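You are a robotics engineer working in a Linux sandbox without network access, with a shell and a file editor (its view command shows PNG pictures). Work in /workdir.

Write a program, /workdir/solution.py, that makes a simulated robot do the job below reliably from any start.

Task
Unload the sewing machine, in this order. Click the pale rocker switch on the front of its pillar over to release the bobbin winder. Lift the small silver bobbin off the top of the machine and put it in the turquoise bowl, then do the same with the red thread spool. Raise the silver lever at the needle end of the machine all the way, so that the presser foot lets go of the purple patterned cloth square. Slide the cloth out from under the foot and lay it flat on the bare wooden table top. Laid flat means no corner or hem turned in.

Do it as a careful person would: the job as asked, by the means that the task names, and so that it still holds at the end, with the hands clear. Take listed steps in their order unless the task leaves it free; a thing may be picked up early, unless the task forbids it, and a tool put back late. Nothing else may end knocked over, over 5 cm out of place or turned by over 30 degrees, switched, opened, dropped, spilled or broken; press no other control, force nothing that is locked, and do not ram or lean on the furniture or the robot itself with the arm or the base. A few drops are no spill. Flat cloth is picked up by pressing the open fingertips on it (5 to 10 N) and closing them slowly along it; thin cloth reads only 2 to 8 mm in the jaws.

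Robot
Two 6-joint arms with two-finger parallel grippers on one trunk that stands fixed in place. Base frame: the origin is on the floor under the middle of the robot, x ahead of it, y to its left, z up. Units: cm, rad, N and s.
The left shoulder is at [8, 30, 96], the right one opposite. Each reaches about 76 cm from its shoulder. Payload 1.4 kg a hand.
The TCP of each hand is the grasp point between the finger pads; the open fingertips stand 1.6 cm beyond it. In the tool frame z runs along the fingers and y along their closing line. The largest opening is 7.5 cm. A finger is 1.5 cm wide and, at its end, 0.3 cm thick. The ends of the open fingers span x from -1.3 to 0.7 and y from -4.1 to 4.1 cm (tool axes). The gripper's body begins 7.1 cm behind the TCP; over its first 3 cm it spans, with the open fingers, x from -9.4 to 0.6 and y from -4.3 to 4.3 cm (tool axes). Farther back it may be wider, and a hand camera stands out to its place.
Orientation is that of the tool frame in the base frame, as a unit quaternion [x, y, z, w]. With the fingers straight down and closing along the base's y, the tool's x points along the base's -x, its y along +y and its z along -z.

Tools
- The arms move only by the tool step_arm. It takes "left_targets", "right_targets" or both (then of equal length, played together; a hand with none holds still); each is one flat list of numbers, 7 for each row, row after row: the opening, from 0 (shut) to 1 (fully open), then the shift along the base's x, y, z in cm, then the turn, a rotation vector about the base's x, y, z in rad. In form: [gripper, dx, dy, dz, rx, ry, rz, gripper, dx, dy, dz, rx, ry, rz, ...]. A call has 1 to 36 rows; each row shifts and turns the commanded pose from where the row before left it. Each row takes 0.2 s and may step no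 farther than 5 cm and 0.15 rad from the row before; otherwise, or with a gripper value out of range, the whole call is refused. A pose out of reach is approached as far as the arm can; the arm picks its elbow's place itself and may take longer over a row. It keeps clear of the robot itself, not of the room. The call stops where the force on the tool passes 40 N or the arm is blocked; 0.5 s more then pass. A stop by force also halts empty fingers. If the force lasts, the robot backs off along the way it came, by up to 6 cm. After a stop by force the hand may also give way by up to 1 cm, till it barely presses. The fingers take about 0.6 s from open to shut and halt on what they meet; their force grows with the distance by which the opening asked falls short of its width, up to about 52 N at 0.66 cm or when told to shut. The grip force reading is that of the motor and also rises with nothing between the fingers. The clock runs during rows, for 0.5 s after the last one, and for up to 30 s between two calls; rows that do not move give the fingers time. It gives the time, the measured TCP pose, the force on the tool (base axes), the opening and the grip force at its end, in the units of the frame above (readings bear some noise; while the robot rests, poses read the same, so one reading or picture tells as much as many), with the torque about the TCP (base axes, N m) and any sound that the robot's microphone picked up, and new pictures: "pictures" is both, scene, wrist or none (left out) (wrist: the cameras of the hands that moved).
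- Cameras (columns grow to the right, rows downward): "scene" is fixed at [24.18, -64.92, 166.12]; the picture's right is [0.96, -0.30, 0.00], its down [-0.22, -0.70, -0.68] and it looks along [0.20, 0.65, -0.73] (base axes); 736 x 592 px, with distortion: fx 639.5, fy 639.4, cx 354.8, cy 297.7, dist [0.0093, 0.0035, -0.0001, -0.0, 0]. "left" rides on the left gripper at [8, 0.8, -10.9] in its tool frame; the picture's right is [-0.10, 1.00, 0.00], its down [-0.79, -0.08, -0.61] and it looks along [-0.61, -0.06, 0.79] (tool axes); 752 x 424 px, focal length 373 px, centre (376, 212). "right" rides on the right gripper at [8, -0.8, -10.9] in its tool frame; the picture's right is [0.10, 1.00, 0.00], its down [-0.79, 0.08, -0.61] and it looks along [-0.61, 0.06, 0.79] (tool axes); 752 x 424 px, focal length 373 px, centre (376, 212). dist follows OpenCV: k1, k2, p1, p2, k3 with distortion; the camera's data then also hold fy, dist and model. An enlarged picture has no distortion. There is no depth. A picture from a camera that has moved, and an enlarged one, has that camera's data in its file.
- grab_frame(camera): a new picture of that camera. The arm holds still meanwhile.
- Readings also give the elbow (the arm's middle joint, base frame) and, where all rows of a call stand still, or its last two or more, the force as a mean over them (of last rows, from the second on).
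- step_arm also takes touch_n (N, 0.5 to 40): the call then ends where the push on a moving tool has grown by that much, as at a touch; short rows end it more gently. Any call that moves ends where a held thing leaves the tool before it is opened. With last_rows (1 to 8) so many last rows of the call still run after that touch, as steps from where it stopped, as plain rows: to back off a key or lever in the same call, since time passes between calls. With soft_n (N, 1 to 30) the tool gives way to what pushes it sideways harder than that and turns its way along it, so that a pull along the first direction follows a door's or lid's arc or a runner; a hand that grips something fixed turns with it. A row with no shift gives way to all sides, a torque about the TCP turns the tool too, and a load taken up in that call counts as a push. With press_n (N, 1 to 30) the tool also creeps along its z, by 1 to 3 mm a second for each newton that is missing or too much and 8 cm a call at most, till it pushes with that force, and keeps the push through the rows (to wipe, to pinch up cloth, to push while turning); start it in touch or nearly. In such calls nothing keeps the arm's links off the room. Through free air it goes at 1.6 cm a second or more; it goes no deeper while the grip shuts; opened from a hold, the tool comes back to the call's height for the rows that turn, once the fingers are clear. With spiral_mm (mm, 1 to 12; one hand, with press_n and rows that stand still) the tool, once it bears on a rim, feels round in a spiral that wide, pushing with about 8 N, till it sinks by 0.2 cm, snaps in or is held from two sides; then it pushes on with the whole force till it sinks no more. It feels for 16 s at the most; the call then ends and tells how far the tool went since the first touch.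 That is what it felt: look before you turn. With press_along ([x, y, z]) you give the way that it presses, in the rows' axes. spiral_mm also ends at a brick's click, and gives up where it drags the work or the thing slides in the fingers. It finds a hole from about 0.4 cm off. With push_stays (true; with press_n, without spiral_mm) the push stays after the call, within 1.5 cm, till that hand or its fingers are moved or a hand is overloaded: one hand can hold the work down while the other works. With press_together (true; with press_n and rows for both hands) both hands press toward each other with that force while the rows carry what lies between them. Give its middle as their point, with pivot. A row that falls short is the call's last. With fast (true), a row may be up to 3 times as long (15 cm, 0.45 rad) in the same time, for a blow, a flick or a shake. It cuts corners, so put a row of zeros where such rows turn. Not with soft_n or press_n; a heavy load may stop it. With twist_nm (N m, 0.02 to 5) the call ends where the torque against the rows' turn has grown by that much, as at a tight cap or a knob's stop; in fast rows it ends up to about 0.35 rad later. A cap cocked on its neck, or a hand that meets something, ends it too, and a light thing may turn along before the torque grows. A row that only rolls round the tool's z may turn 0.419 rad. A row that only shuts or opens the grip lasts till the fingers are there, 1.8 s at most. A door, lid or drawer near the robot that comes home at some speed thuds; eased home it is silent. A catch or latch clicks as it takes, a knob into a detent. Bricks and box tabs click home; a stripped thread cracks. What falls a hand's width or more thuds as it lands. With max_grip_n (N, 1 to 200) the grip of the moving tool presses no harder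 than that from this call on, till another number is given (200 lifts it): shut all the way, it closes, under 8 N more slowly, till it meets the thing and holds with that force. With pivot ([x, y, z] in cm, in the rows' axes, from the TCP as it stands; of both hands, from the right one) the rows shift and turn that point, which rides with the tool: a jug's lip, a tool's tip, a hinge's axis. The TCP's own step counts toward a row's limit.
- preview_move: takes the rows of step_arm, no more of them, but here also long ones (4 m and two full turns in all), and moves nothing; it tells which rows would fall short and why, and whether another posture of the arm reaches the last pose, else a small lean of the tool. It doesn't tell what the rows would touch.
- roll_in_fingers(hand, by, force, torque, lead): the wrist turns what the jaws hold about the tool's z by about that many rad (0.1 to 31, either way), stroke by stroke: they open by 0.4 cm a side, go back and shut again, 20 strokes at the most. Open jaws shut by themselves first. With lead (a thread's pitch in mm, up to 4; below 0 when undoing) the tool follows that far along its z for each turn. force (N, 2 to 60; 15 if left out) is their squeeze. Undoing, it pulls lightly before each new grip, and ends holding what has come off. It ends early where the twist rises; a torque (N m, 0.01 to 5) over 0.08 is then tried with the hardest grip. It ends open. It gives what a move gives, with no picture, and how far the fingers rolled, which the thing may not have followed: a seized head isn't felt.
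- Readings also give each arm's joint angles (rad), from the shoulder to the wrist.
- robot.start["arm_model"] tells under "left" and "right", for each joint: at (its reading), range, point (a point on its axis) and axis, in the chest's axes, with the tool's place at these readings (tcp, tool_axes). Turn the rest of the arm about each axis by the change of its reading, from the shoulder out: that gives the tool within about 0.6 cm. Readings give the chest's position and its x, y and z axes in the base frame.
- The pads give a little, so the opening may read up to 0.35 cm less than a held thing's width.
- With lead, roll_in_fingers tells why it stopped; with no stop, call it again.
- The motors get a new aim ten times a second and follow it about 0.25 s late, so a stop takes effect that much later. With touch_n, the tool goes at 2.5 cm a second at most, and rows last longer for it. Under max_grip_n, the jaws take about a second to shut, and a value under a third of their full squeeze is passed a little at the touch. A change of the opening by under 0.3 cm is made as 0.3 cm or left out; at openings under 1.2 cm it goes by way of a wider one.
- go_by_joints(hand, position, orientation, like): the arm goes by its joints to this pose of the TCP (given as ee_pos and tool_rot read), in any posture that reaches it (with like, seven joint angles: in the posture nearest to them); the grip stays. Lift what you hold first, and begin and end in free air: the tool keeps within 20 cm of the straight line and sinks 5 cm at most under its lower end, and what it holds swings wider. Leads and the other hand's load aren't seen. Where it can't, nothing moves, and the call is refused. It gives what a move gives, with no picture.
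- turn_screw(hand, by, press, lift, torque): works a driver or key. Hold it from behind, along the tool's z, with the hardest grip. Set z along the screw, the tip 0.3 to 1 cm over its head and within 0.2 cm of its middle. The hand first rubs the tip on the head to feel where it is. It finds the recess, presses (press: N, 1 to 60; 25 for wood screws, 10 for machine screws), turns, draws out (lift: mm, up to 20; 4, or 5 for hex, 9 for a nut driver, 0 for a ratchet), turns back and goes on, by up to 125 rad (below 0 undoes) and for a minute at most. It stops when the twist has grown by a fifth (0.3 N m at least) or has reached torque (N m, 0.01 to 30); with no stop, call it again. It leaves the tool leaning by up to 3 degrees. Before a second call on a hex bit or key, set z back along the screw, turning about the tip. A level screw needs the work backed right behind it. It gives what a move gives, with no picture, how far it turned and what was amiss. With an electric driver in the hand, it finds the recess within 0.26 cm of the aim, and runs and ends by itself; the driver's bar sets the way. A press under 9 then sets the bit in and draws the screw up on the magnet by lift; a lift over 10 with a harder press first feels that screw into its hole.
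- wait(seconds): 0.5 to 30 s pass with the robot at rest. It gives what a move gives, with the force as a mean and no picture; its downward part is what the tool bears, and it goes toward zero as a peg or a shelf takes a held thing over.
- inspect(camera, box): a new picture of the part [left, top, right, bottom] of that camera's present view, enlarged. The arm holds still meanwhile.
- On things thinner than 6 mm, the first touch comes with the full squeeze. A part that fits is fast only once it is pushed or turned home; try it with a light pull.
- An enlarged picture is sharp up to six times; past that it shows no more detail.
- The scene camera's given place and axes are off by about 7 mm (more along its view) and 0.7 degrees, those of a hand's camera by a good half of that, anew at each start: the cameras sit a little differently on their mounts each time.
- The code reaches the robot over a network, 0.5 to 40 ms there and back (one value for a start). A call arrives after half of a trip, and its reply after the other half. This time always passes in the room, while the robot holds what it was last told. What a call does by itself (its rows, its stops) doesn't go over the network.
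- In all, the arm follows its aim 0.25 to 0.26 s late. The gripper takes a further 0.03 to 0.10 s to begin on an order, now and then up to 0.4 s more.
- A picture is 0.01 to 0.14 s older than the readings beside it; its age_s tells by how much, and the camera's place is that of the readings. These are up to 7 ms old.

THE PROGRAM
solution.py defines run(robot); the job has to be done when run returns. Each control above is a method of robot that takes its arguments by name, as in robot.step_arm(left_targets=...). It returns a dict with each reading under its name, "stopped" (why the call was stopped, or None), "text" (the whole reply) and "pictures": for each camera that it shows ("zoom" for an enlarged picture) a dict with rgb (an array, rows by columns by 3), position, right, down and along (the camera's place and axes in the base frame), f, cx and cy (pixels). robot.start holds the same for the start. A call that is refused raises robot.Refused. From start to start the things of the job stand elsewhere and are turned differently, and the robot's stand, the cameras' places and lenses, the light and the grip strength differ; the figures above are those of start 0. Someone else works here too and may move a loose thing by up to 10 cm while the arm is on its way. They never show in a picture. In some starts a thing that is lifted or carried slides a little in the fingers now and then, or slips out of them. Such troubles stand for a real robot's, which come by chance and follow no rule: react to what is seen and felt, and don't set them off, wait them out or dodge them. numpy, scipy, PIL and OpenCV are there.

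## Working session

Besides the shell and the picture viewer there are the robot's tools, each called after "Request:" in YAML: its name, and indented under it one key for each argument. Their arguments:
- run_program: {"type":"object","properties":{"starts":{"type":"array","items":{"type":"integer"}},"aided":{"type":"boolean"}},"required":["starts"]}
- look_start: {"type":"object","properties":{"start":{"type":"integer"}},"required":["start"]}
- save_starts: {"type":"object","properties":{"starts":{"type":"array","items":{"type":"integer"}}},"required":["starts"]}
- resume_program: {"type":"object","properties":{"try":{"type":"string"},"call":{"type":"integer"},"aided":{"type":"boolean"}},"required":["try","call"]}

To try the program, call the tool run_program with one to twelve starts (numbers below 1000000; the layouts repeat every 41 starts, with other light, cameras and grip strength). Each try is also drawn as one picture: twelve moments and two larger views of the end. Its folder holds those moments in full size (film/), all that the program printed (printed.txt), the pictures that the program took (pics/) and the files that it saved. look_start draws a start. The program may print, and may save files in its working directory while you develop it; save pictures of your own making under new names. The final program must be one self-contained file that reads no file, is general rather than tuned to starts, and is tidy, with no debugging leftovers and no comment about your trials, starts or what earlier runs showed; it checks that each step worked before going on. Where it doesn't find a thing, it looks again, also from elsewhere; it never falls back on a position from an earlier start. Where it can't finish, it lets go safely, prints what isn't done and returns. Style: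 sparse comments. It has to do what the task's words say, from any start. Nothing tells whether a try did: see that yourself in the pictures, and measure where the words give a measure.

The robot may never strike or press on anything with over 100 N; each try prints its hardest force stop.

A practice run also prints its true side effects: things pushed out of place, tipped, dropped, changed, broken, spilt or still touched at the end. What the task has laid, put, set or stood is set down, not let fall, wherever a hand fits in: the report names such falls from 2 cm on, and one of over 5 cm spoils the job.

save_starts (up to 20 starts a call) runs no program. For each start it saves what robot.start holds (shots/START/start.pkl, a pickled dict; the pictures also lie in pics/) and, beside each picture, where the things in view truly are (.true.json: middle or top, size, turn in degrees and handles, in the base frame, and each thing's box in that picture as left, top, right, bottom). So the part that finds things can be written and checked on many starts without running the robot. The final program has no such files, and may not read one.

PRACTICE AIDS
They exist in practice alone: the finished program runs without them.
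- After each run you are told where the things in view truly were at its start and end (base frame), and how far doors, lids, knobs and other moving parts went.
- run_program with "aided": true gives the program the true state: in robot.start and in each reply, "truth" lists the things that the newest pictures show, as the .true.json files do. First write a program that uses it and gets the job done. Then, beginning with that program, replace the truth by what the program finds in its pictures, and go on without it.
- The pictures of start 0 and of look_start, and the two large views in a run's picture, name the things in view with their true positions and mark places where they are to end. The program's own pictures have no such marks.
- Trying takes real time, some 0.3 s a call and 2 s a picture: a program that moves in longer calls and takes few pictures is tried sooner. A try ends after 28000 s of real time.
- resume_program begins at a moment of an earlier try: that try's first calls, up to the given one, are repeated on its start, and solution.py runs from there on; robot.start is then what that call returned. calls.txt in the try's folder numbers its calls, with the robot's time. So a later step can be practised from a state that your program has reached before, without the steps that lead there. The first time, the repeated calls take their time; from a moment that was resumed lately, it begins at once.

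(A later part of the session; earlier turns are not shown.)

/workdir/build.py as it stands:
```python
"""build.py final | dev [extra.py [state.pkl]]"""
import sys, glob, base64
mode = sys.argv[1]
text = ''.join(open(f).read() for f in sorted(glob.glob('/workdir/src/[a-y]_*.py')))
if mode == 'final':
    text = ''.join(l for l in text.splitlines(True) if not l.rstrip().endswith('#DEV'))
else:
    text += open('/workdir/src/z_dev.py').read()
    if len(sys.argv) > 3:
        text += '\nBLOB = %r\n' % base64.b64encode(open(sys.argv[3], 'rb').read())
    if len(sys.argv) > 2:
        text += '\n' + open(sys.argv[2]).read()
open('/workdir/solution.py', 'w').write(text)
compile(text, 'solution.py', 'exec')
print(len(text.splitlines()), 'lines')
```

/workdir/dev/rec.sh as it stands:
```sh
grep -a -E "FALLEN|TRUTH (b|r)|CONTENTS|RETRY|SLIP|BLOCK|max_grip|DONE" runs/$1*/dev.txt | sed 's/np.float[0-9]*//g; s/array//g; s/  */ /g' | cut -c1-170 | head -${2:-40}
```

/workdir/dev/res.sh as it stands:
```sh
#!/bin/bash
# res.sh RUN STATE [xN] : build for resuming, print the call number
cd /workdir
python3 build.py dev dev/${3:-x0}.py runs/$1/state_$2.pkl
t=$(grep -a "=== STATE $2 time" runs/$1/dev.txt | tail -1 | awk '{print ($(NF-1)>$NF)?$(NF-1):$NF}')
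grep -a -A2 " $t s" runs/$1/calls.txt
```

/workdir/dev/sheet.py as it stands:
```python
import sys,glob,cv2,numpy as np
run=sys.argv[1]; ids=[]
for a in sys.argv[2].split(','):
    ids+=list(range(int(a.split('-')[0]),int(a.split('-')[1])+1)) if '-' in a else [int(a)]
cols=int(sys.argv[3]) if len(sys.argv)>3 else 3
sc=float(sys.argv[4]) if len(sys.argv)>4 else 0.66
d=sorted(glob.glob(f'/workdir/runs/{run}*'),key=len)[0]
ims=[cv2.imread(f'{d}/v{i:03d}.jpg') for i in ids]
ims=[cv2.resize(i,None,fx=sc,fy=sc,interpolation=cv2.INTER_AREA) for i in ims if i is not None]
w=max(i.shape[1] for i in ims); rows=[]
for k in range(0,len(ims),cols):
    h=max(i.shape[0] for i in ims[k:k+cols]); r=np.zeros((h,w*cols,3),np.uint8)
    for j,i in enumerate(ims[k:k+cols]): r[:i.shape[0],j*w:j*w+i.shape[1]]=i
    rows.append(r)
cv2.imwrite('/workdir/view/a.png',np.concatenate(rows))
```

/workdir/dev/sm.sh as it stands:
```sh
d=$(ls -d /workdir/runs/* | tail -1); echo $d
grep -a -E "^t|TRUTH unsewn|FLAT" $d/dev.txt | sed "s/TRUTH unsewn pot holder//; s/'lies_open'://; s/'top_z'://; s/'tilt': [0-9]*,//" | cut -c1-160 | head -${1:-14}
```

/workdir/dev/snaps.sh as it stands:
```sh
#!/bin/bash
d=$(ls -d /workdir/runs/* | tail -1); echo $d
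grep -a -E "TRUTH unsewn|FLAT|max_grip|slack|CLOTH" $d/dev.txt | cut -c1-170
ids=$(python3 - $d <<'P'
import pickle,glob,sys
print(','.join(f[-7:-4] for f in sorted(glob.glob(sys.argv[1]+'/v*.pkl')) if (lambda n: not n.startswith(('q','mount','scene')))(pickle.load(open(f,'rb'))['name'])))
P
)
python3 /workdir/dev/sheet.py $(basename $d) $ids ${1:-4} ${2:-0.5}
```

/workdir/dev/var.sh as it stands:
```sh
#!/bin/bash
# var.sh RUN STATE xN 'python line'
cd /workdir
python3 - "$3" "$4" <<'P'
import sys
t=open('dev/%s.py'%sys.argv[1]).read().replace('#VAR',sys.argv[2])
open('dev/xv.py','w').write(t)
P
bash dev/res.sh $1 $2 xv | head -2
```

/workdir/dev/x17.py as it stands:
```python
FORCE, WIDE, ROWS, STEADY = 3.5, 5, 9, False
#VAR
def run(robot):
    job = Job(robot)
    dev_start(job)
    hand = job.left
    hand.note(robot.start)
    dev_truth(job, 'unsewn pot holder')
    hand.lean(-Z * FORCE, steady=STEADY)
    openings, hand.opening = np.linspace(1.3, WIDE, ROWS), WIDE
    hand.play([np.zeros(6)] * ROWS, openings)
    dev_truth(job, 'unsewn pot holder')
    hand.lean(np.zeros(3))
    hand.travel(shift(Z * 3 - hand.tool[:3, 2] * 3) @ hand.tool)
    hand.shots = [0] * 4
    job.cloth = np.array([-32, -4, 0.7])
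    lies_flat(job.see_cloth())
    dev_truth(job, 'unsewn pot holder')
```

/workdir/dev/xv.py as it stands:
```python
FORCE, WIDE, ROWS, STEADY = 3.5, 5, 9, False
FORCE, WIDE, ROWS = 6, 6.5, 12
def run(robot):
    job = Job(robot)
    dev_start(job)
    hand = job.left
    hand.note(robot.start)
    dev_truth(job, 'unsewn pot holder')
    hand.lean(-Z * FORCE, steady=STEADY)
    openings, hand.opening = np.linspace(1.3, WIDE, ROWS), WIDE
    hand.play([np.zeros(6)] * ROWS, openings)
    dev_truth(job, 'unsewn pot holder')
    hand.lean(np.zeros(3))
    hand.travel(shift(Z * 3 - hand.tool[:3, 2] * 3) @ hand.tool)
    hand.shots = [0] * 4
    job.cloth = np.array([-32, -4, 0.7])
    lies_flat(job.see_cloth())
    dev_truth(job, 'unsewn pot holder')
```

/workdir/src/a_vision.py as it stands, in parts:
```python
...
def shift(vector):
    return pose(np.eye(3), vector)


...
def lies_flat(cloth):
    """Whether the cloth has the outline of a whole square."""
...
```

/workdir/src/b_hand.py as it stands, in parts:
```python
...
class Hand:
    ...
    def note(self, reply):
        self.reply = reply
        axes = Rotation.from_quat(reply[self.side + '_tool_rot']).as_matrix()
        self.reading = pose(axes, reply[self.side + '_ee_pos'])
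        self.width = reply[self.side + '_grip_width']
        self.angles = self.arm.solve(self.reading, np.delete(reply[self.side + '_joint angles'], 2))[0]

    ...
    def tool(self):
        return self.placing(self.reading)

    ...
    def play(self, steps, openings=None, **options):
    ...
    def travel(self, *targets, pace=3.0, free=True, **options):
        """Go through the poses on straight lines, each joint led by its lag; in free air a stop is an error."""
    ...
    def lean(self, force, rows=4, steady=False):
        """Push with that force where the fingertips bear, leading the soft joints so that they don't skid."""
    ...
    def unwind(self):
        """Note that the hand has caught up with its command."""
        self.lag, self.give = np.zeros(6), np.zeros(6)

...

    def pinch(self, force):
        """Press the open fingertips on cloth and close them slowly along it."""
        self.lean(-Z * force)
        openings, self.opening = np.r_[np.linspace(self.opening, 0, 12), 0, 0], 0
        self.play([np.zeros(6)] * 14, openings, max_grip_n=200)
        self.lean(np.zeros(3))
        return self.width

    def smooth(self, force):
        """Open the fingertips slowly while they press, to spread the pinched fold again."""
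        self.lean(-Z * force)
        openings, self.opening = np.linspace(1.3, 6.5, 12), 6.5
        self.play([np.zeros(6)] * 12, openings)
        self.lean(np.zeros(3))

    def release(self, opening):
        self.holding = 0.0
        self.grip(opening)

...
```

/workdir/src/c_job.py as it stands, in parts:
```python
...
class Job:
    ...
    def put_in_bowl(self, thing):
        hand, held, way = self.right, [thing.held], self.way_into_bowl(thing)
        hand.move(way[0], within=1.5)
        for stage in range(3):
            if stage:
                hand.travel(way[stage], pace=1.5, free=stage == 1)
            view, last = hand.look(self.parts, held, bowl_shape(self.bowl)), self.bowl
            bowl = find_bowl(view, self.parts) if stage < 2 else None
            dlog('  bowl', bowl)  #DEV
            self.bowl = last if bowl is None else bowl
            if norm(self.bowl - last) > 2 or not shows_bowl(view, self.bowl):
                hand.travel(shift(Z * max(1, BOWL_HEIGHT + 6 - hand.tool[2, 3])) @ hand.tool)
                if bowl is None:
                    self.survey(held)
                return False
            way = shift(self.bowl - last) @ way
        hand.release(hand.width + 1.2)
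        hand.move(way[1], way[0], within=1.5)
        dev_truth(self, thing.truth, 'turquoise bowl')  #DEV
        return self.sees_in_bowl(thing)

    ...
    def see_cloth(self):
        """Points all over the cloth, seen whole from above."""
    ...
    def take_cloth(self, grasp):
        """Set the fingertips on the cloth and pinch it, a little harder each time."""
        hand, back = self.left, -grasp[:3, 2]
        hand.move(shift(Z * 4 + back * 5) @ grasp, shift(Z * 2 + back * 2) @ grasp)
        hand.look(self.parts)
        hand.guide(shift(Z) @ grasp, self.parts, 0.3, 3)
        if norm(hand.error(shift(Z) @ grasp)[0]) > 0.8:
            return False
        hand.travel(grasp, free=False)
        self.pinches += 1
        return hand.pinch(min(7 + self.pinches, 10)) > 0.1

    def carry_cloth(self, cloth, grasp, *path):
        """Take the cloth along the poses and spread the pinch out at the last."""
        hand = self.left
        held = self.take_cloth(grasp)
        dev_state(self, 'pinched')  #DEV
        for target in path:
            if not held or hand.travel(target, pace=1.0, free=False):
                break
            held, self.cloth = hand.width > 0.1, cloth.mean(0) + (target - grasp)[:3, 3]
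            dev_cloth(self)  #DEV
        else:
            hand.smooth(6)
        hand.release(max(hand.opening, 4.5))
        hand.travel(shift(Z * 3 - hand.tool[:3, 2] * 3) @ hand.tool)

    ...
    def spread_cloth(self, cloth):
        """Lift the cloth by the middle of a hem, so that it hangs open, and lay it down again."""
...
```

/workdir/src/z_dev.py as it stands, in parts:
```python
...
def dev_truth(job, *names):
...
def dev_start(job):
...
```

```bash
cd /workdir && bash dev/sm.sh; grep -a WHOLE runs/059*/dev.txt; bash dev/var.sh 054_start127 pinched x17 'FORCE, WIDE, ROWS = 6, 6.5, 12' | head -1
```

```text
/workdir/runs/059_start129
   [-32.1   -5.66   0.7 ] { 0.91,  79.4} [[-40.4, -7.6, 3.4], [-31.7, -13.4, 0.3], [-23.3, -4.0, 0.3], [-34.6, 1.8, 0.3]]
t170.7 l 6 d [-2.28  0.51 -1.27] 5  -> [-37.63  -7.38   2.41] pitch 59 w 0.38 g 42.8 F [1.27 0.   3.6 ] 
t174.0 l 12 d [0. 0. 0.] 0  -> [-38.44  -8.02   1.92] pitch 61 w 6.51 g 0.1 F [1.34 0.08 2.4 ] 
   [-34.01  -5.59   0.3 ] { 1.0,  76.8} [[-43.1, -7.1, 0.6], [-32.5, -14.1, 0.3], [-25.2, -4.2, 0.3], [-35.6, 2.9, 0.3]]
t175.8 l 6 d [ 2.33 -0.52  1.09] 5  -> [-37.37  -7.29   2.4 ] pitch 59 w 6.51 g 0.2 F [-0.99 -0.71 -0.4 ] 
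t177.2 l 4 d [-0.54  0.84  6.27] 2  -> [-38.21  -7.04   8.64] pitch 57 w 6.51 g 0.0 F [ 0.57 -0.42 -1.7 ] 
t179.9 l 11 d [-6.76 -5.06 15.7 ] 48  -> [-39.18 -15.49  24.18] pitch 74 w 7.49 g 0.1 F [-2.97  0.13 -2.3 ] 
  FLAT 12.083548413681806 0.9259058859704313 1.1032590942282203
   [-33.8   -5.37   0.4 ] { 1.0,  76.9} [[-42.8, -6.4, 0.6], [-32.9, -14.1, 0.3], [-24.9, -4.4, 0.3], [-34.9, 3.3, 0.3]]
  WHOLE True
1515 lines
```

Request:
resume_program:
  try: "054_start127"
  call: 119
  aided: true

```text
start 127: the program ran to its end; ended at 177 s after 9 calls; force stops 0; side effects: none; picture: runs/060_start127/film.png
truly, at the start (base frame, cm): bobbin winder clutch middle [62.8, -15.0, 95.0], turned to 16.0 degrees (shut 0.0, open 16.0); bobbin middle [66.8, -13.1, 101.2], turned -135.0 degrees; turquoise bowl middle [49.3, -24.8, 78.5], turned -119.0 degrees; red thread spool middle [61.5, -7.8, 102.4], turned -135.0 degrees; presser foot lever middle [46.3, 9.1, 90.3], turned to 50.0 degrees (shut 0.0, open 50.0); unsewn pot holder middle [48.2, 3.2, 81.8], its own corners [[38.8, 3.6, 81.9], [47.7, -5.6, 81.8], [57.2, 2.8, 81.8], [48.4, 12.0, 81.8]], 100% lying open; mending table top [33.2, 21.9, 76.0], turned -45.0 degrees; iron heat dial middle [37.8, 35.7, 83.9], turned to 0.0 degrees (shut 0.0, open 270.0); iron middle [36.8, 36.8, 83.6], turned -45.0 degrees; blue thread spool middle [63.6, -35.4, 78.2], turned -135.0 degrees; stitch length knob middle [62.4, -15.4, 89.0], turned to 0.0 degrees (shut 0.0, open 180.0); iron cord middle [25.3, 59.9, 80.9]; presser foot middle [49.2, 5.4, 83.7], slid to 1.2 (shut 0.0, open 1.2); thread tension knob middle [45.7, 2.6, 94.5], turned to 0.0 degrees (shut 0.0, open 240.0); sewing machine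 middle [58.0, -4.2, 88.7], turned -45.0 degrees; sewing machine flywheel middle [70.4, -16.6, 96.5], turned to -0.0 degrees (shut 0.0, open 360.0)
truly, at the end (base frame, cm): bobbin winder clutch middle [62.8, -15.0, 95.1], turned to 0.0 degrees (shut 0.0, open 16.0); turquoise bowl middle [49.3, -24.9, 78.5], turned -119.0 degrees; red thread spool middle [50.3, -24.8, 79.0], turned -42.0 degrees; presser foot lever middle [45.8, 9.7, 92.0], turned to 0.0 degrees (shut 0.0, open 50.0); unsewn pot holder middle [30.4, 14.0, 76.4], its own corners [[23.5, 20.2, 77.1], [24.4, 8.1, 76.3], [37.1, 7.8, 76.3], [35.8, 20.5, 76.3]], 100% lying open; mending table top [33.2, 21.9, 76.0], turned -45.0 degrees; thread tension knob middle [45.7, 2.6, 94.5], turned to 0.0 degrees (shut 0.0, open 240.0); iron heat dial middle [37.8, 35.7, 83.9], turned to 0.0 degrees (shut 0.0, open 270.0); iron middle [36.8, 36.8, 83.6], turned -45.0 degrees; presser foot middle [49.2, 5.4, 84.9], slid to 0.0 (shut 0.0, open 1.2)
truly, parts that move: bobbin winder clutch turns from 0 (shut) to 16 (open) degrees: 16 at the start, -0 to 16 on the way, 0 at the end; presser foot lever turns from 0 (shut) to 50 (open) degrees: 50 at the start, -0 to 50 on the way, 0 at the end; iron heat dial turns from 0 (shut) to 270 (open) degrees: 0 at the start, 0 to 0 on the way, 0 at the end; stitch length knob turns from 0 (shut) to 180 (open) degrees: 0 at the start, 0 to 0 on the way, 0 at the end; presser foot slides from 0 (shut) to 12 (open) mm: 12 at the start, 0 to 12 on the way, 0 at the end; thread tension knob turns from 0 (shut) to 240 (open) degrees: 0 at the start, 0 to 0 on the way, 0 at the end; sewing machine flywheel turns from 0 (shut) to 360 (open) degrees: -0 at the start, -0 to -0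 on the way, 0 at the end; thread drawer slides from 0 (shut) to 328 (open) mm: 0 at the start, 0 to 0 on the way, 0 at the end
```

```bash
cd /workdir && bash dev/sm.sh; grep -a WHOLE runs/060*/dev.txt
```

```text
/workdir/runs/060_start127
   [-31.82  -6.65   0.8 ] { 0.86,  81.6} [[-37.8, -6.4, 5.6], [-32.7, -14.3, 0.3], [-22.8, -6.3, 0.3], [-33.3, 0.9, 0.3]]
t169.4 l 6 d [-0.58  0.49 -0.65] 2  -> [-36.02  -6.92   2.54] pitch 84 w 0.36 g 57.6 F [-1.55 -0.57  4.3 ] 
t170.8 l 12 d [0. 0. 0.] 0  -> [-35.85  -6.94   2.64] pitch 84 w 1.28 g 0.0 F [1.63 0.22 0.1 ] 
   [-32.03  -6.43   0.5 ] { 0.99,  78.1} [[-40.9, -6.6, 2.1], [-32.5, -14.6, 0.3], [-23.0, -6.3, 0.3], [-32.8, 1.7, 0.3]]
t172.6 l 6 d [ 0.58 -0.49  0.64] 2  -> [-36.74  -7.11   2.23] pitch 83 w 6.48 g 0.1 F [ 1.27 -0.28 -1.4 ] 
t173.9 l 4 d [ 0.32 -0.07  6.46] 1  -> [-36.71  -7.04   8.58] pitch 82 w 6.48 g 0.1 F [ 0.14 -0.14 -1.2 ] 
t176.3 l 9 d [-9.68 -0.7  15.75] 30  -> [-42.54 -13.92  24.21] pitch 74 w 7.48 g 0.1 F [-0.43  1.27 -2.1 ] 
  FLAT 11.914310800617104 0.9174537966414116 1.1062023096401947
   [-32.39  -6.65   0.4 ] { 1.0,  77.4} [[-41.6, -7.1, 1.1], [-32.5, -15.1, 0.3], [-23.3, -6.3, 0.3], [-33.2, 1.8, 0.3]]
  WHOLE True
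```

```bash
cd /workdir && grep -a -A2 "^t170.8" runs/060_start127/dev.txt | cut -c1-420; grep -a -h " l 9 d \[0. 0. 0.\]" runs/0{37,54}_*/dev.txt | awk '{for(i=1;i<=NF;i++) if($i=="w") printf "%s ", $(i+1)}'; echo; sed -n '/def play/,/def travel/p;/def smooth/,/def release/p' src/b_hand.py
```

```text
t170.8 l 12 d [0. 0. 0.] 0  -> [-35.85  -6.94   2.64] pitch 84 w 1.28 g 0.0 F [1.63 0.22 0.1 ] 
   TEXT ["left hand out of reach, approached as far as the arm can: row 1 (row 1: the arm can't take that pose from this posture; short by 0.0 cm and 0.052 rad)"]
  TRUTH unsewn pot holder [-32.03  -6.43   0.5 ] {'lies_open': 0.99, 'top_z': 78.1} [[-40.9, -6.6, 2.1], [-32.5, -14.6, 0.3], [-23.0, -6.3, 0.3], [-32.8, 1.7, 0.3]]
1.33 4.98 4.97 5.0 4.97 4.97 5.02 4.98 4.96 5.05 4.98 4.96 5.0 5.02 4.99 4.95 5.0 4.97 
    def play(self, steps, openings=None, **options):
        openings = np.full(len(steps), self.opening) if openings is None else openings
        rows = np.c_[openings / FULL_WIDTH, steps].ravel().tolist()
        self.note(self.robot.step_arm(**{self.side + '_targets': rows}, **options))
        dev_step(self, steps, options)  #DEV
        stopped = self.reply['stopped']
        self.heard += str(self.reply.get('heard') or '')
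        if stopped:
            self.unwind()
        if self.holding and (self.width < self.holding or 'left the tool' in str(stopped)):
            self.holding = 0.0
            raise Slipped
        return stopped

    def travel(self, *targets, pace=3.0, free=True, **options):
    def smooth(self, force):
        """Open the fingertips slowly while they press, to spread the pinched fold again."""
        self.lean(-Z * force)
        openings, self.opening = np.linspace(1.3, 6.5, 12), 6.5
        self.play([np.zeros(6)] * 12, openings)
        self.lean(np.zeros(3))

    def release(self, opening):
```

```bash
cd /workdir && python3 - <<'E'
p='src/b_hand.py'; t=open(p).read()
a=t.index('    def pinch(self, force):'); b=t.index('    def release(self, opening):')
t=t[:a]+'''    def stroke(self, force, start, end):
        """Press the fingertips down and move them slowly from one opening to another."""
        self.lean(-Z * force)
        for _ in range(3):
            self.play([np.zeros(6)] * 14, np.r_[np.linspace(start, end, 12), end, end], max_grip_n=200)
            if 'out of reach' not in self.reply['text']:
                break
            start = self.width
        self.opening = end
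        self.lean(np.zeros(3))
        return self.width

'''+t[b:]
open(p,'w').write(t)
p='src/c_job.py'; t=open(p).read()
for a,b in (("hand.pinch(min(7 + self.pinches, 10)) > 0.1","hand.stroke(min(7 + self.pinches, 10), hand.opening, 0) > 0.1"),("hand.smooth(6)","hand.stroke(6, 1.3, 6.5)")):
    assert t.count(a)==1; t=t.replace(a,b)
open(p,'w').write(t)
t=open('dev/x17.py').read()
a=t.index("    hand.lean(-Z * FORCE"); b=t.index("    hand.travel(shift")
open('dev/x17.py','w').write(t[:a]+"    hand.stroke(FORCE, 1.3, WIDE)\n"+t[b:])
E
bash dev/var.sh 054_start127 pinched x17 'FORCE, WIDE = 6, 6.5' | head -1
```

```text
1508 lines
```

Request:
resume_program:
  try: "054_start127"
  call: 119
  aided: true

```text
start 127: the program ran to its end; ended at 180 s after 9 calls; force stops 0; side effects: none; picture: runs/061_start127/film.png
truly, at the start (base frame, cm): bobbin winder clutch middle [62.8, -15.0, 95.0], turned to 16.0 degrees (shut 0.0, open 16.0); bobbin middle [66.8, -13.1, 101.2], turned -135.0 degrees; turquoise bowl middle [49.3, -24.8, 78.5], turned -119.0 degrees; red thread spool middle [61.5, -7.8, 102.4], turned -135.0 degrees; presser foot lever middle [46.3, 9.1, 90.3], turned to 50.0 degrees (shut 0.0, open 50.0); unsewn pot holder middle [48.2, 3.2, 81.8], its own corners [[38.8, 3.6, 81.9], [47.7, -5.6, 81.8], [57.2, 2.8, 81.8], [48.4, 12.0, 81.8]], 100% lying open; mending table top [33.2, 21.9, 76.0], turned -45.0 degrees; iron heat dial middle [37.8, 35.7, 83.9], turned to 0.0 degrees (shut 0.0, open 270.0); iron middle [36.8, 36.8, 83.6], turned -45.0 degrees; blue thread spool middle [63.6, -35.4, 78.2], turned -135.0 degrees; stitch length knob middle [62.4, -15.4, 89.0], turned to 0.0 degrees (shut 0.0, open 180.0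); iron cord middle [25.3, 59.9, 80.9]; presser foot middle [49.2, 5.4, 83.7], slid to 1.2 (shut 0.0, open 1.2); thread tension knob middle [45.7, 2.6, 94.5], turned to 0.0 degrees (shut 0.0, open 240.0); sewing machine middle [58.0, -4.2, 88.7], turned -45.0 degrees; sewing machine flywheel middle [70.4, -16.6, 96.5], turned to -0.0 degrees (shut 0.0, open 360.0)
truly, at the end (base frame, cm): bobbin winder clutch middle [62.8, -15.0, 95.1], turned to 0.0 degrees (shut 0.0, open 16.0); turquoise bowl middle [49.3, -24.9, 78.5], turned -119.0 degrees; red thread spool middle [50.3, -24.8, 79.0], turned -42.0 degrees; presser foot lever middle [45.8, 9.7, 92.0], turned to 0.0 degrees (shut 0.0, open 50.0); unsewn pot holder middle [30.6, 13.9, 76.4], its own corners [[23.7, 20.2, 77.1], [24.5, 8.1, 76.3], [37.2, 7.7, 76.3], [35.9, 20.4, 76.3]], 100% lying open; mending table top [33.2, 21.9, 76.0], turned -45.0 degrees; thread tension knob middle [45.7, 2.6, 94.5], turned to 0.0 degrees (shut 0.0, open 240.0); iron heat dial middle [37.8, 35.7, 83.9], turned to 0.0 degrees (shut 0.0, open 270.0); iron middle [36.8, 36.8, 83.6], turned -45.0 degrees; presser foot middle [49.2, 5.4, 84.9], slid to 0.0 (shut 0.0, open 1.2)
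truly, parts that move: bobbin winder clutch turns from 0 (shut) to 16 (open) degrees: 16 at the start, 0 to 16 on the way, 0 at the end; presser foot lever turns from 0 (shut) to 50 (open) degrees: 50 at the start, 0 to 50 on the way, 0 at the end; iron heat dial turns from 0 (shut) to 270 (open) degrees: 0 at the start, 0 to 0 on the way, 0 at the end; stitch length knob turns from 0 (shut) to 180 (open) degrees: 0 at the start, 0 to 0 on the way, 0 at the end; presser foot slides from 0 (shut) to 12 (open) mm: 12 at the start, 0 to 12 on the way, 0 at the end; thread tension knob turns from 0 (shut) to 240 (open) degrees: 0 at the start, 0 to 0 on the way, 0 at the end; sewing machine flywheel turns from 0 (shut) to 360 (open) degrees: -0 at the start, -0 to -0 on the way, -0 at the end
```

```bash
cd /workdir && bash dev/sm.sh; grep -a -E "WHOLE|TEXT" runs/061*/dev.txt | cut -c1-200
```

```text
/workdir/runs/061_start127
   [-31.82  -6.65   0.8 ] { 0.86,  81.6} [[-37.8, -6.4, 5.6], [-32.7, -14.3, 0.3], [-22.8, -6.3, 0.3], [-33.3, 0.9, 0.3]]
t169.4 l 6 d [-0.58  0.49 -0.65] 2  -> [-36.02  -6.92   2.54] pitch 84 w 0.36 g 57.6 F [-1.55 -0.57  4.3 ] 
t170.8 l 14 d [0. 0. 0.] 0 {'max_grip_n': 200} -> [-35.85  -6.94   2.64] pitch 84 w 1.28 g 0.0 F [1.63 0.22 0.1 ] 
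t174.1 l 14 d [0. 0. 0.] 0 {'max_grip_n': 200} -> [-36.    -6.9    2.55] pitch 84 w 6.48 g 0.1 F [0.21 0.07 0.  ] 
t175.8 l 6 d [ 0.59 -0.49  0.64] 2  -> [-36.7   -7.05   2.32] pitch 83 w 6.48 g 0.1 F [ 1.77  0.5  -0.8 ] 
t177.2 l 4 d [ 0.32 -0.06  6.46] 1  -> [-36.53  -6.97   8.57] pitch 82 w 6.48 g 0.1 F [ 0.85  0.29 -0.6 ] 
t179.6 l 9 d [-9.88 -0.66 15.67] 30  -> [-42.79 -14.21  24.39] pitch 74 w 7.48 g 0.1 F [-0.43  0.85 -2.  ] 
  FLAT 11.846392823317577 0.9102214288367694 1.1105053105319478
   [-32.17  -6.58   0.4 ] { 1.0,  77.4} [[-41.5, -7.0, 1.1], [-32.4, -15.0, 0.3], [-23.1, -6.3, 0.3], [-33.0, 1.8, 0.3]]
   TEXT ["left hand out of reach, approached as far as the arm can: row 1 (row 1: the arm can't take that pose from this posture; short by 0.0 cm and 0.052 rad)"]
  WHOLE True
```

```bash
cd /workdir && python3 - <<'E'
p='src/b_hand.py'; t=open(p).read()
a=t.index('    def stroke(self'); b=t.index('    def release(self, opening):')
t=t[:a]+'''    def stroke(self, force, start, end):
        """Press the fingertips down and move them slowly from one opening to another."""
        for _ in range(3):
            self.lean(-Z * force)
            self.play([np.zeros(6)] * 14, np.r_[np.linspace(start, end, 12), end, end], max_grip_n=200)
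            if 'out of reach' not in self.reply['text'] or abs(self.width - end) < 0.8:
                break
            self.unwind()
            start = self.opening = self.width
        self.opening = end
        self.lean(np.zeros(3))
        return self.width

'''+t[b:]
open(p,'w').write(t)
E
bash dev/var.sh 054_start127 pinched x17 'FORCE, WIDE = 6, 6.5' | head -1
```

```text
1509 lines
```

Request:
resume_program:
  try: "054_start127"
  call: 119
  aided: true

```text
start 127: the program ran to its end; ended at 182 s after 10 calls; force stops 0; side effects: none; picture: runs/062_start127/film.png
truly, at the start (base frame, cm): bobbin winder clutch middle [62.8, -15.0, 95.0], turned to 16.0 degrees (shut 0.0, open 16.0); bobbin middle [66.8, -13.1, 101.2], turned -135.0 degrees; turquoise bowl middle [49.3, -24.8, 78.5], turned -119.0 degrees; red thread spool middle [61.5, -7.8, 102.4], turned -135.0 degrees; presser foot lever middle [46.3, 9.1, 90.3], turned to 50.0 degrees (shut 0.0, open 50.0); unsewn pot holder middle [48.2, 3.2, 81.8], its own corners [[38.8, 3.6, 81.9], [47.7, -5.6, 81.8], [57.2, 2.8, 81.8], [48.4, 12.0, 81.8]], 100% lying open; mending table top [33.2, 21.9, 76.0], turned -45.0 degrees; iron heat dial middle [37.8, 35.7, 83.9], turned to 0.0 degrees (shut 0.0, open 270.0); iron middle [36.8, 36.8, 83.6], turned -45.0 degrees; blue thread spool middle [63.6, -35.4, 78.2], turned -135.0 degrees; stitch length knob middle [62.4, -15.4, 89.0], turned to 0.0 degrees (shut 0.0, open 180.0); iron cord middle [25.3, 59.9, 80.9]; presser foot middle [49.2, 5.4, 83.7], slid to 1.2 (shut 0.0, open 1.2); thread tension knob middle [45.7, 2.6, 94.5], turned to 0.0 degrees (shut 0.0, open 240.0); sewing machine middle [58.0, -4.2,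 88.7], turned -45.0 degrees; sewing machine flywheel middle [70.4, -16.6, 96.5], turned to -0.0 degrees (shut 0.0, open 360.0)
truly, at the end (base frame, cm): bobbin winder clutch middle [62.8, -15.0, 95.1], turned to 0.0 degrees (shut 0.0, open 16.0); turquoise bowl middle [49.3, -24.9, 78.5], turned -119.0 degrees; red thread spool middle [50.3, -24.8, 79.0], turned -42.0 degrees; presser foot lever middle [45.8, 9.7, 92.0], turned to 0.0 degrees (shut 0.0, open 50.0); unsewn pot holder middle [30.3, 15.8, 76.4], its own corners [[24.2, 22.2, 76.8], [23.8, 9.9, 76.3], [36.1, 9.0, 76.4], [36.6, 21.7, 76.3]], 100% lying open; mending table top [33.2, 21.9, 76.0], turned -45.0 degrees; thread tension knob middle [45.7, 2.6, 94.5], turned to 0.0 degrees (shut 0.0, open 240.0); iron heat dial middle [37.8, 35.7, 83.9], turned to 0.0 degrees (shut 0.0, open 270.0); iron middle [36.8, 36.8, 83.6], turned -45.0 degrees; presser foot middle [49.2, 5.4, 84.9], slid to 0.0 (shut 0.0, open 1.2); creased tea towel middle [-5.4, 47.9, 77.5], its own corners [[-27.4, 51.4, 77.5], [-3.7, 27.7, 77.5], [14.7, 43.7, 77.5], [-9.1, 67.4, 77.5]], 100% lying open
truly, parts that move: bobbin winder clutch turns from 0 (shut) to 16 (open) degrees: 16 at the start, 0 to 16 on the way, 0 at the end; presser foot lever turns from 0 (shut) to 50 (open) degrees: 50 at the start, 0 to 50 on the way, 0 at the end; iron heat dial turns from 0 (shut) to 270 (open) degrees: 0 at the start, 0 to 0 on the way, 0 at the end; stitch length knob turns from 0 (shut) to 180 (open) degrees: 0 at the start, 0 to 0 on the way, 0 at the end; presser foot slides from 0 (shut) to 12 (open) mm: 12 at the start, 0 to 12 on the way, 0 at the end; thread tension knob turns from 0 (shut) to 240 (open) degrees: 0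 at the start, 0 to 0 on the way, 0 at the end; sewing machine flywheel turns from 0 (shut) to 360 (open) degrees: -0 at the start, -0 to -0 on the way, -0 at the end
```

```bash
cd /workdir && bash dev/sm.sh; grep -a -E "WHOLE|TEXT" runs/062*/dev.txt | cut -c1-200; grep -a -h "TEXT" runs/054_*/dev.txt | cut -c1-130 | sort | uniq -c | sort -rn | head
```

```text
/workdir/runs/062_start127
   [-31.82  -6.65   0.8 ] { 0.86,  81.6} [[-37.8, -6.4, 5.6], [-32.7, -14.3, 0.3], [-22.8, -6.3, 0.3], [-33.3, 0.9, 0.3]]
t169.4 l 6 d [-0.58  0.49 -0.65] 2  -> [-36.02  -6.92   2.54] pitch 84 w 0.36 g 57.6 F [-1.55 -0.57  4.3 ] 
t170.8 l 14 d [0. 0. 0.] 0 {'max_grip_n': 200} -> [-35.85  -6.94   2.64] pitch 84 w 1.28 g 0.0 F [1.63 0.22 0.1 ] 
t172.5 l 6 d [-0.58  0.49 -0.64] 2  -> [-37.17  -7.17   1.77] pitch 84 w 1.28 g 0.1 F [2.12 0.01 6.2 ] 
t176.1 l 14 d [0. 0. 0.] 0 {'max_grip_n': 200} -> [-37.19  -7.29   1.79] pitch 84 w 6.48 g 0.1 F [ 1.13 -0.28  7.1 ] 
t177.8 l 6 d [ 0.6 -0.5  0.6] 2  -> [-37.15  -7.3    1.9 ] pitch 84 w 6.48 g 0.0 F [ 1.7  -0.42  1.1 ] 
t179.1 l 4 d [-0.07  0.22  6.22] 0  -> [-37.79  -7.23   7.71] pitch 85 w 6.48 g 0.1 F [ 0.   -0.14 -1.2 ] 
t181.5 l 9 d [-9.02 -1.04 16.34] 31  -> [-43.29 -13.78  24.1 ] pitch 75 w 7.52 g 0.0 F [ 0.07  1.34 -3.  ] 
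  FLAT 12.056064603172551 0.9218104882087954 1.1021573995004785
   [-33.73  -5.44   0.4 ] { 1.0,  76.8} [[-42.6, -5.2, 0.8], [-34.2, -14.2, 0.3], [-24.8, -6.2, 0.4], [-33.4, 3.2, 0.3]]
   TEXT ["left hand out of reach, approached as far as the arm can: row 1 (row 1: the arm can't take that pose from this posture; short by 0.0 cm and 0.052 rad)"]
  WHOLE True
```

```bash
cd /workdir && cat > dev/x18.py <<'E'
#VAR
def run(robot):
    job = Job(robot)
    dev_start(job)
    hand = job.left
    hand.note(robot.start)
    hand.stroke(6, 1.3, 6.5)
    hand.travel(shift(Z * 3 - hand.tool[:3, 2] * 3) @ hand.tool)
    hand.shots = [0] * 4
    job.cloth = np.array([-32, -4, 0.7])
    for k in range(4):
        cloth = job.see_cloth()
        lies_flat(cloth)
        dev_truth(job, 'unsewn pot holder')
        if k < 3:
            job.spread_cloth(cloth)
E
bash dev/var.sh 054_start129 pinched x18 '' | head -1
```

```text
1511 lines
```

Request:
resume_program:
  try: "054_start129"
  call: 120
  aided: true

```text
start 129: the program ran to its end; ended at 307 s after 65 calls; force stops 0; side effects: none; picture: runs/063_start129/film.png
truly, at the start (base frame, cm): bobbin winder clutch middle [69.9, -7.9, 95.0], turned to 16.0 degrees (shut 0.0, open 16.0); bobbin middle [73.9, -6.0, 101.2], turned -135.0 degrees; turquoise bowl middle [47.4, -9.5, 78.5], turned 124.0 degrees; red thread spool middle [68.6, -0.7, 102.4], turned -135.0 degrees; presser foot lever middle [53.4, 16.2, 90.3], turned to 50.0 degrees (shut 0.0, open 50.0); unsewn pot holder middle [55.2, 10.3, 81.8], its own corners [[45.9, 10.7, 81.9], [54.7, 1.4, 81.8], [64.3, 9.9, 81.8], [55.5, 19.1, 81.8]], 100% lying open; mending table top [40.3, 29.0, 76.0], turned -45.0 degrees; iron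 heat dial middle [44.9, 42.8, 83.9], turned to 0.0 degrees (shut 0.0, open 270.0); iron middle [43.8, 43.8, 83.6], turned -45.0 degrees; presser foot middle [56.3, 12.5, 83.7], slid to 1.2 (shut 0.0, open 1.2); thread tension knob middle [52.8, 9.7, 94.5], turned to 0.0 degrees (shut 0.0, open 240.0); blue thread spool middle [70.7, -28.3, 78.2], turned -135.0 degrees; stitch length knob middle [69.4, -8.3, 89.0], turned to 0.0 degrees (shut 0.0, open 180.0); iron cord middle [32.4, 66.9, 80.9]; sewing machine middle [65.1, 2.8, 88.7], turned -45.0 degrees; thread drawer middle [69.6, -16.7, 62.8], slid to 0.0 (shut 0.0, open 32.8)
truly, at the end (base frame, cm): bobbin winder clutch middle [69.9, -7.9, 95.1], turned to 0.0 degrees (shut 0.0, open 16.0); bobbin middle [46.5, -9.9, 77.4], turned -61.0 degrees; turquoise bowl middle [47.4, -9.5, 78.5], turned 124.0 degrees; red thread spool middle [48.6, -9.2, 79.0], turned -13.0 degrees; presser foot lever middle [52.8, 16.8, 92.0], turned to 0.0 degrees (shut 0.0, open 50.0); unsewn pot holder middle [37.7, 23.8, 76.4], its own corners [[28.9, 21.8, 76.6], [39.7, 15.4, 76.3], [46.3, 25.7, 76.3], [35.7, 32.0, 76.3]], 100% lying open; mending table top [40.3, 29.0, 76.0], turned -45.0 degrees; thread tension knob middle [52.8, 9.7, 94.5], turned to 0.0 degrees (shut 0.0, open 240.0); iron heat dial middle [44.9, 42.8, 83.9], turned to 0.0 degrees (shut 0.0, open 270.0); iron middle [43.8, 43.8, 83.6], turned -45.0 degrees; presser foot middle [56.3, 12.5, 84.9], slid to 0.0 (shut 0.0, open 1.2)
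truly, parts that move: bobbin winder clutch turns from 0 (shut) to 16 (open) degrees: 16 at the start, 0 to 16 on the way, 0 at the end; presser foot lever turns from 0 (shut) to 50 (open) degrees: 50 at the start, 0 to 50 on the way, 0 at the end; iron heat dial turns from 0 (shut) to 270 (open) degrees: 0 at the start, 0 to 0 on the way, 0 at the end; presser foot slides from 0 (shut) to 12 (open) mm: 12 at the start, 0 to 12 on the way, 0 at the end; thread tension knob turns from 0 (shut) to 240 (open) degrees: 0 at the start, 0 to 0 on the way, 0 at the end; stitch length knob turns from 0 (shut) to 180 (open) degrees: 0 at the start, 0 to 0 on the way, 0 at the end; thread drawer slides from 0 (shut) to 328 (open) mm: 0 at the start, 0 to 0 on the way, 0 at the end
```

```bash
cd /workdir && bash dev/snaps.sh 4 0.5 | grep -a -v CLOTH | sed "s/TRUTH unsewn pot holder//; s/'lies_open'://; s/'top_z'://" | cut -c1-150; grep -a -E "WHOLE|TEXT|chose" runs/063*/dev.txt | cut -c1-100 | tr '\n' ';'
```

```text
/workdir/runs/063_start129
t174.3 l 14 d [0. 0. 0.] 0 {'max_grip_n': 200} -> [-38.36  -8.02   1.91] pitch 61 w 6.47 g 0.1 F [ 0.29 -0.99  2.4 ] 
  FLAT 11.95923808338908 0.9171032361148166 1.1131205892610851
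   [-33.41  -4.4    0.4 ] { 1.0,  76.9} [[-42.5, -5.7, 0.5], [-32.5, -13.1, 0.3], [-24.5, -3.4, 0.3], [-34.7, 4.1, 0.3]]
t199.6 l 14 d [0. 0. 0.] 0 {'max_grip_n': 200} -> [-36.41  -8.6    1.83] pitch 70 w 0.38 g 9.0 F [ 0.01 -2.4   8.5 ] 
t216.7 l 14 d [0. 0. 0.] 0 {'max_grip_n': 200} -> [-35.92 -11.05   1.89] pitch 71 w 6.47 g 0.0 F [-1.27 -0.57  5.9 ] 
  FLAT 11.745399789222436 0.9260783889178691 1.0965211890213478
   [-32.49  -5.17   0.4 ] { 1.0,  77.0} [[-41.3, -7.3, 0.7], [-31.0, -13.7, 0.3], [-23.7, -3.5, 0.5], [-34.4, 3.3, 0.3]]
t236.1 l 14 d [0. 0. 0.] 0 {'max_grip_n': 200} -> [-35.57  -4.33   2.06] pitch 70 w 1.99 g 0.1 F [3.04 1.5  0.7 ] stopped in row 6 (left hand): the he
t254.1 l 14 d [0. 0. 0.] 0 {'max_grip_n': 200} -> [-37.25  -3.31   1.81] pitch 72 w 6.47 g 0.1 F [-1.27 -0.57  5.2 ] 
  FLAT 8.101608281471535 0.5717415060858936 1.303217116879865
   [-32.86  -2.56   1.2 ] { 0.67,  79.8} [[-38.4, -8.7, 0.6], [-28.9, -6.6, 1.2], [-26.0, -0.9, 0.3], [-35.6, 2.2, 0.3]]
t273.5 l 14 d [0. 0. 0.] 0 {'max_grip_n': 200} -> [-35.55  -4.42   1.95] pitch 71 w 0.66 g 4.4 F [0.07 0.21 0.9 ] stopped in row 10 (left hand): the h
t300.1 l 14 d [0. 0. 0.] 0 {'max_grip_n': 200} -> [-38.46  -5.82   1.84] pitch 72 w 6.51 g 0.0 F [-0.14  0.71  5.8 ] 
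  FLAT 11.76678650310682 0.8868175852996106 1.1279888476432927
   [-34.05  -3.62   0.4 ] { 1.0,  77.2} [[-38.8, -11.3, 0.6], [-26.7, -8.1, 0.3], [-29.3, 3.8, 0.3], [-41.3, 0.7, 0.3]]
  chose 0.28 [-30  75];  WHOLE True;  chose 0.32 [ 0 70];  chose 0.21 [-30  75];  WHOLE True;  chose 0.31 [ 1 70];  chose 0.23 [-30  75];  WHOLE True;  chose 0.33 [ 0 70];  chose 0.22 [-30  75];  WHOLE True;
```

View /workdir/view/a.png

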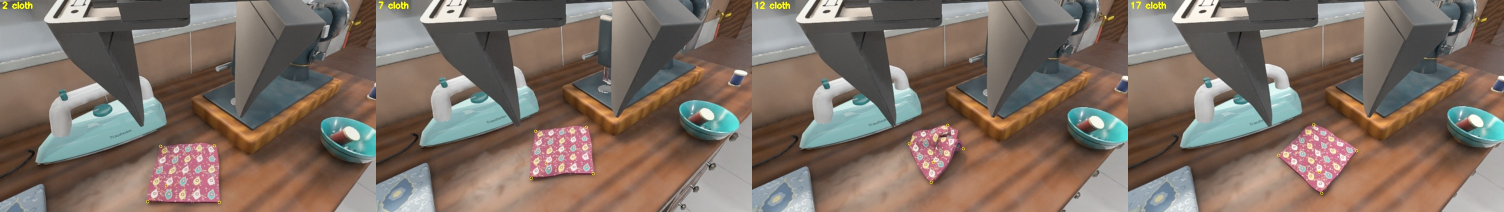

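```bash
cd /workdir && grep -a -E "^t2[2-5]|HEMS|CLOTH" runs/063_start129/dev.txt | sed 's/np.float[0-9]*//g; s/array//g; s/  */ /g' | cut -c1-260 | sed -n 3,22p; grep -a -h "stopped in row" runs/0{37,54,56,53,52}_*/dev.txt | grep -a " l " | sed 's/.*pitch//' | cut -c1-150
```

```text
t220.9 l 4 d [0.17 0.9 6.11] 1 -> [-36.09 -10.17 7.88] pitch 70 w 6.51 g 0.1 F [ 1.2 1.35 -3.5 ] 
t225.2 l 19 d [-9.84 -3.6 16.21] 97 -> [-40.38 -19.83 24.21] pitch 74 w 7.49 g 0.1 F [-1.84 0.84 -2.6 ] 
 CLOTH [[-41.2, -8.4, 0.7], [-31.3, -14.7, 0.7], [-24.0, -4.3, 0.7], [-34.5, 2.1, 0.7]] sides [12.52 11.75 12.73 12.31] spot [-37.22 -7.26 0.7 ]
 HEMS [(([-36.28, -11.56, 0.7 ]), ([-0.54, -0.84, 0. ])), (([-37.84, -3.12, 0.7 ]), ([-0.84, 0.54, 0. ])), (([-27.67, -9.53, 0.7 ]), ([ 0.82, -0.58, 0. ])), (([-29.23, -1.09, 0.7 ]), ([ 0.53, 0.85, -0. ]))]
t228.3 l 11 d [ 13.18 7.38 -18.31] 5 -> [-35.91 -4.71 6.65] pitch 69 w 3.5 g 0.1 F [1.27 0.43 1.5 ] 
t230.0 l 5 d [ 0.38 0.35 -3.47] 1 -> [-35.84 -4.34 3.18] pitch 70 w 3.5 g 0.0 F [0.64 0.07 2.4 ] 
t231.3 l 3 d [-0. 0.03 -0.98] 1 -> [-35.88 -4.32 2.14] pitch 70 w 3.5 g 0.0 F [ 1.21 -0.91 2.3 ] 
t233.0 l 6 d [-2.48 0.28 -1.51] 5 -> [-36.11 -4.51 1.77] pitch 71 w 3.5 g 0.3 F [-0. 0.14 9.9 ] 
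t236.1 l 14 d [0. 0. 0.] 0 {'max_grip_n': 200} -> [-35.57 -4.33 2.06] pitch 70 w 1.99 g 0.1 F [3.04 1.5 0.7 ] stopped in row 6 (left hand): the held thing left the tool; the commanded pose is now the measured one
t238.6 l 6 d [0. 0. 0.] 0 -> [-35.64 -4.38 2.03] pitch 70 w 0.35 g 57.5 F [-2.19 0.35 1. ] 
t241.2 l 10 d [0.1 0.24 7.48] 1 -> [-36.36 -4.6 8.81] pitch 71 w 0.35 g 58.0 F [-0.78 -0.36 -2.2 ] 
t244.3 l 13 d [ 2.67 -8.69 4.1 ] 1 -> [-28.21 -8.83 13.4 ] pitch 71 w 0.35 g 57.7 F [-3.82 -0.58 -0.6 ] 
t248.3 l 17 d [ -2.55 10.18 -11.36] 1 -> [-36.78 -3. 2.36] pitch 71 w 0.35 g 57.3 F [ 1.21 -1.06 1.2 ] 
t250.0 l 6 d [-1.46 0.09 -0.94] 3 -> [-36.99 -3.18 1.97] pitch 71 w 0.35 g 57.9 F [-0.35 -1.63 6.7 ] 
t254.1 l 14 d [0. 0. 0.] 0 {'max_grip_n': 200} -> [-37.25 -3.31 1.81] pitch 72 w 6.47 g 0.1 F [-1.27 -0.57 5.2 ] 
t255.9 l 6 d [ 1.48 -0.09 0.91] 3 -> [-37.24 -3.2 1.89] pitch 72 w 6.51 g 0.1 F [0.07 0.64 0.4 ] 
t257.0 l 3 d [0. 0. 0.] 0 -> [-37.24 -3.2 1.89] pitch 72 w 6.51 g 0.0 F [0.07 0.64 0.7 ] 
t258.3 l 4 d [-0.84 -0.27 6.22] 1 -> [-37.68 -3.96 7.74] pitch 72 w 6.51 g 0.0 F [ 0.35 0.5 -1.4 ] 
 CLOTH [[-26.9, 0.9, 0.7], [-37.5, 1.2, 0.7], [-38.6, -9.6, 0.7], [-28.7, -7.1, 0.7]] sides [ 8.1 10.58 10.76 10.18] spot [-35.86 -6.13 0.7 ]
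 HEMS [(([-38.04, -4.2 , 0.7 ]), ([-1. , 0.1, 0. ])), (([-33.62, -8.31, 0.7 ]), ([ 0.25, -0.97, 0. ])), (([-32.23, 1. , 0.7 ]), ([ 0.03, 1. , -0. ])), (([-27.81, -3.1 , 0.7 ]), ([ 0.98, -0.21, 0. ]))]
 24 w 0.38 g 59.9 F [ 0.79  1.51 -0.2 ] stopped in row 14 (left hand): the arm was blocked; the commanded pose is now the measured one
 80 w 1.84 g 0.3 F [-0.57  0.14  1.7 ] stopped in row 6 (left hand): the held thing left the tool; the commanded pose is now the measured one
 80 w 0.68 g 0.8 F [-0.92 -0.49  1.  ] stopped in row 10 (left hand): the held thing left the tool; the commanded pose is now the measured one
```

```bash
cd /workdir && python3 - <<'E'
p='src/b_hand.py'; t=open(p).read()
a="""            self.play([np.zeros(6)] * 14, np.r_[np.linspace(start, end, 12), end, end], max_grip_n=200)
            if 'out of reach' not in self.reply['text'] or abs(self.width - end) < 0.8:
                break
"""
b="""            stopped = self.play([np.zeros(6)] * 14, np.r_[np.linspace(start, end, 12), end, end], max_grip_n=200)
            if not (stopped or 'out of reach' in self.reply['text']) or abs(self.width - end) < 0.8:
                break
"""
assert t.count(a)==1; open(p,'w').write(t.replace(a,b))
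E
python3 build.py final && grep -c -i -E "dev|dlog|pickle|truth" solution.py; awk 'length($0)>120' solution.py | wc -l; md5sum solution.py && cp solution.py dev/final_b.py
```

```text
1326 lines
0
0
a986b410a56c6aef8607366da7a71bd7  solution.py
```

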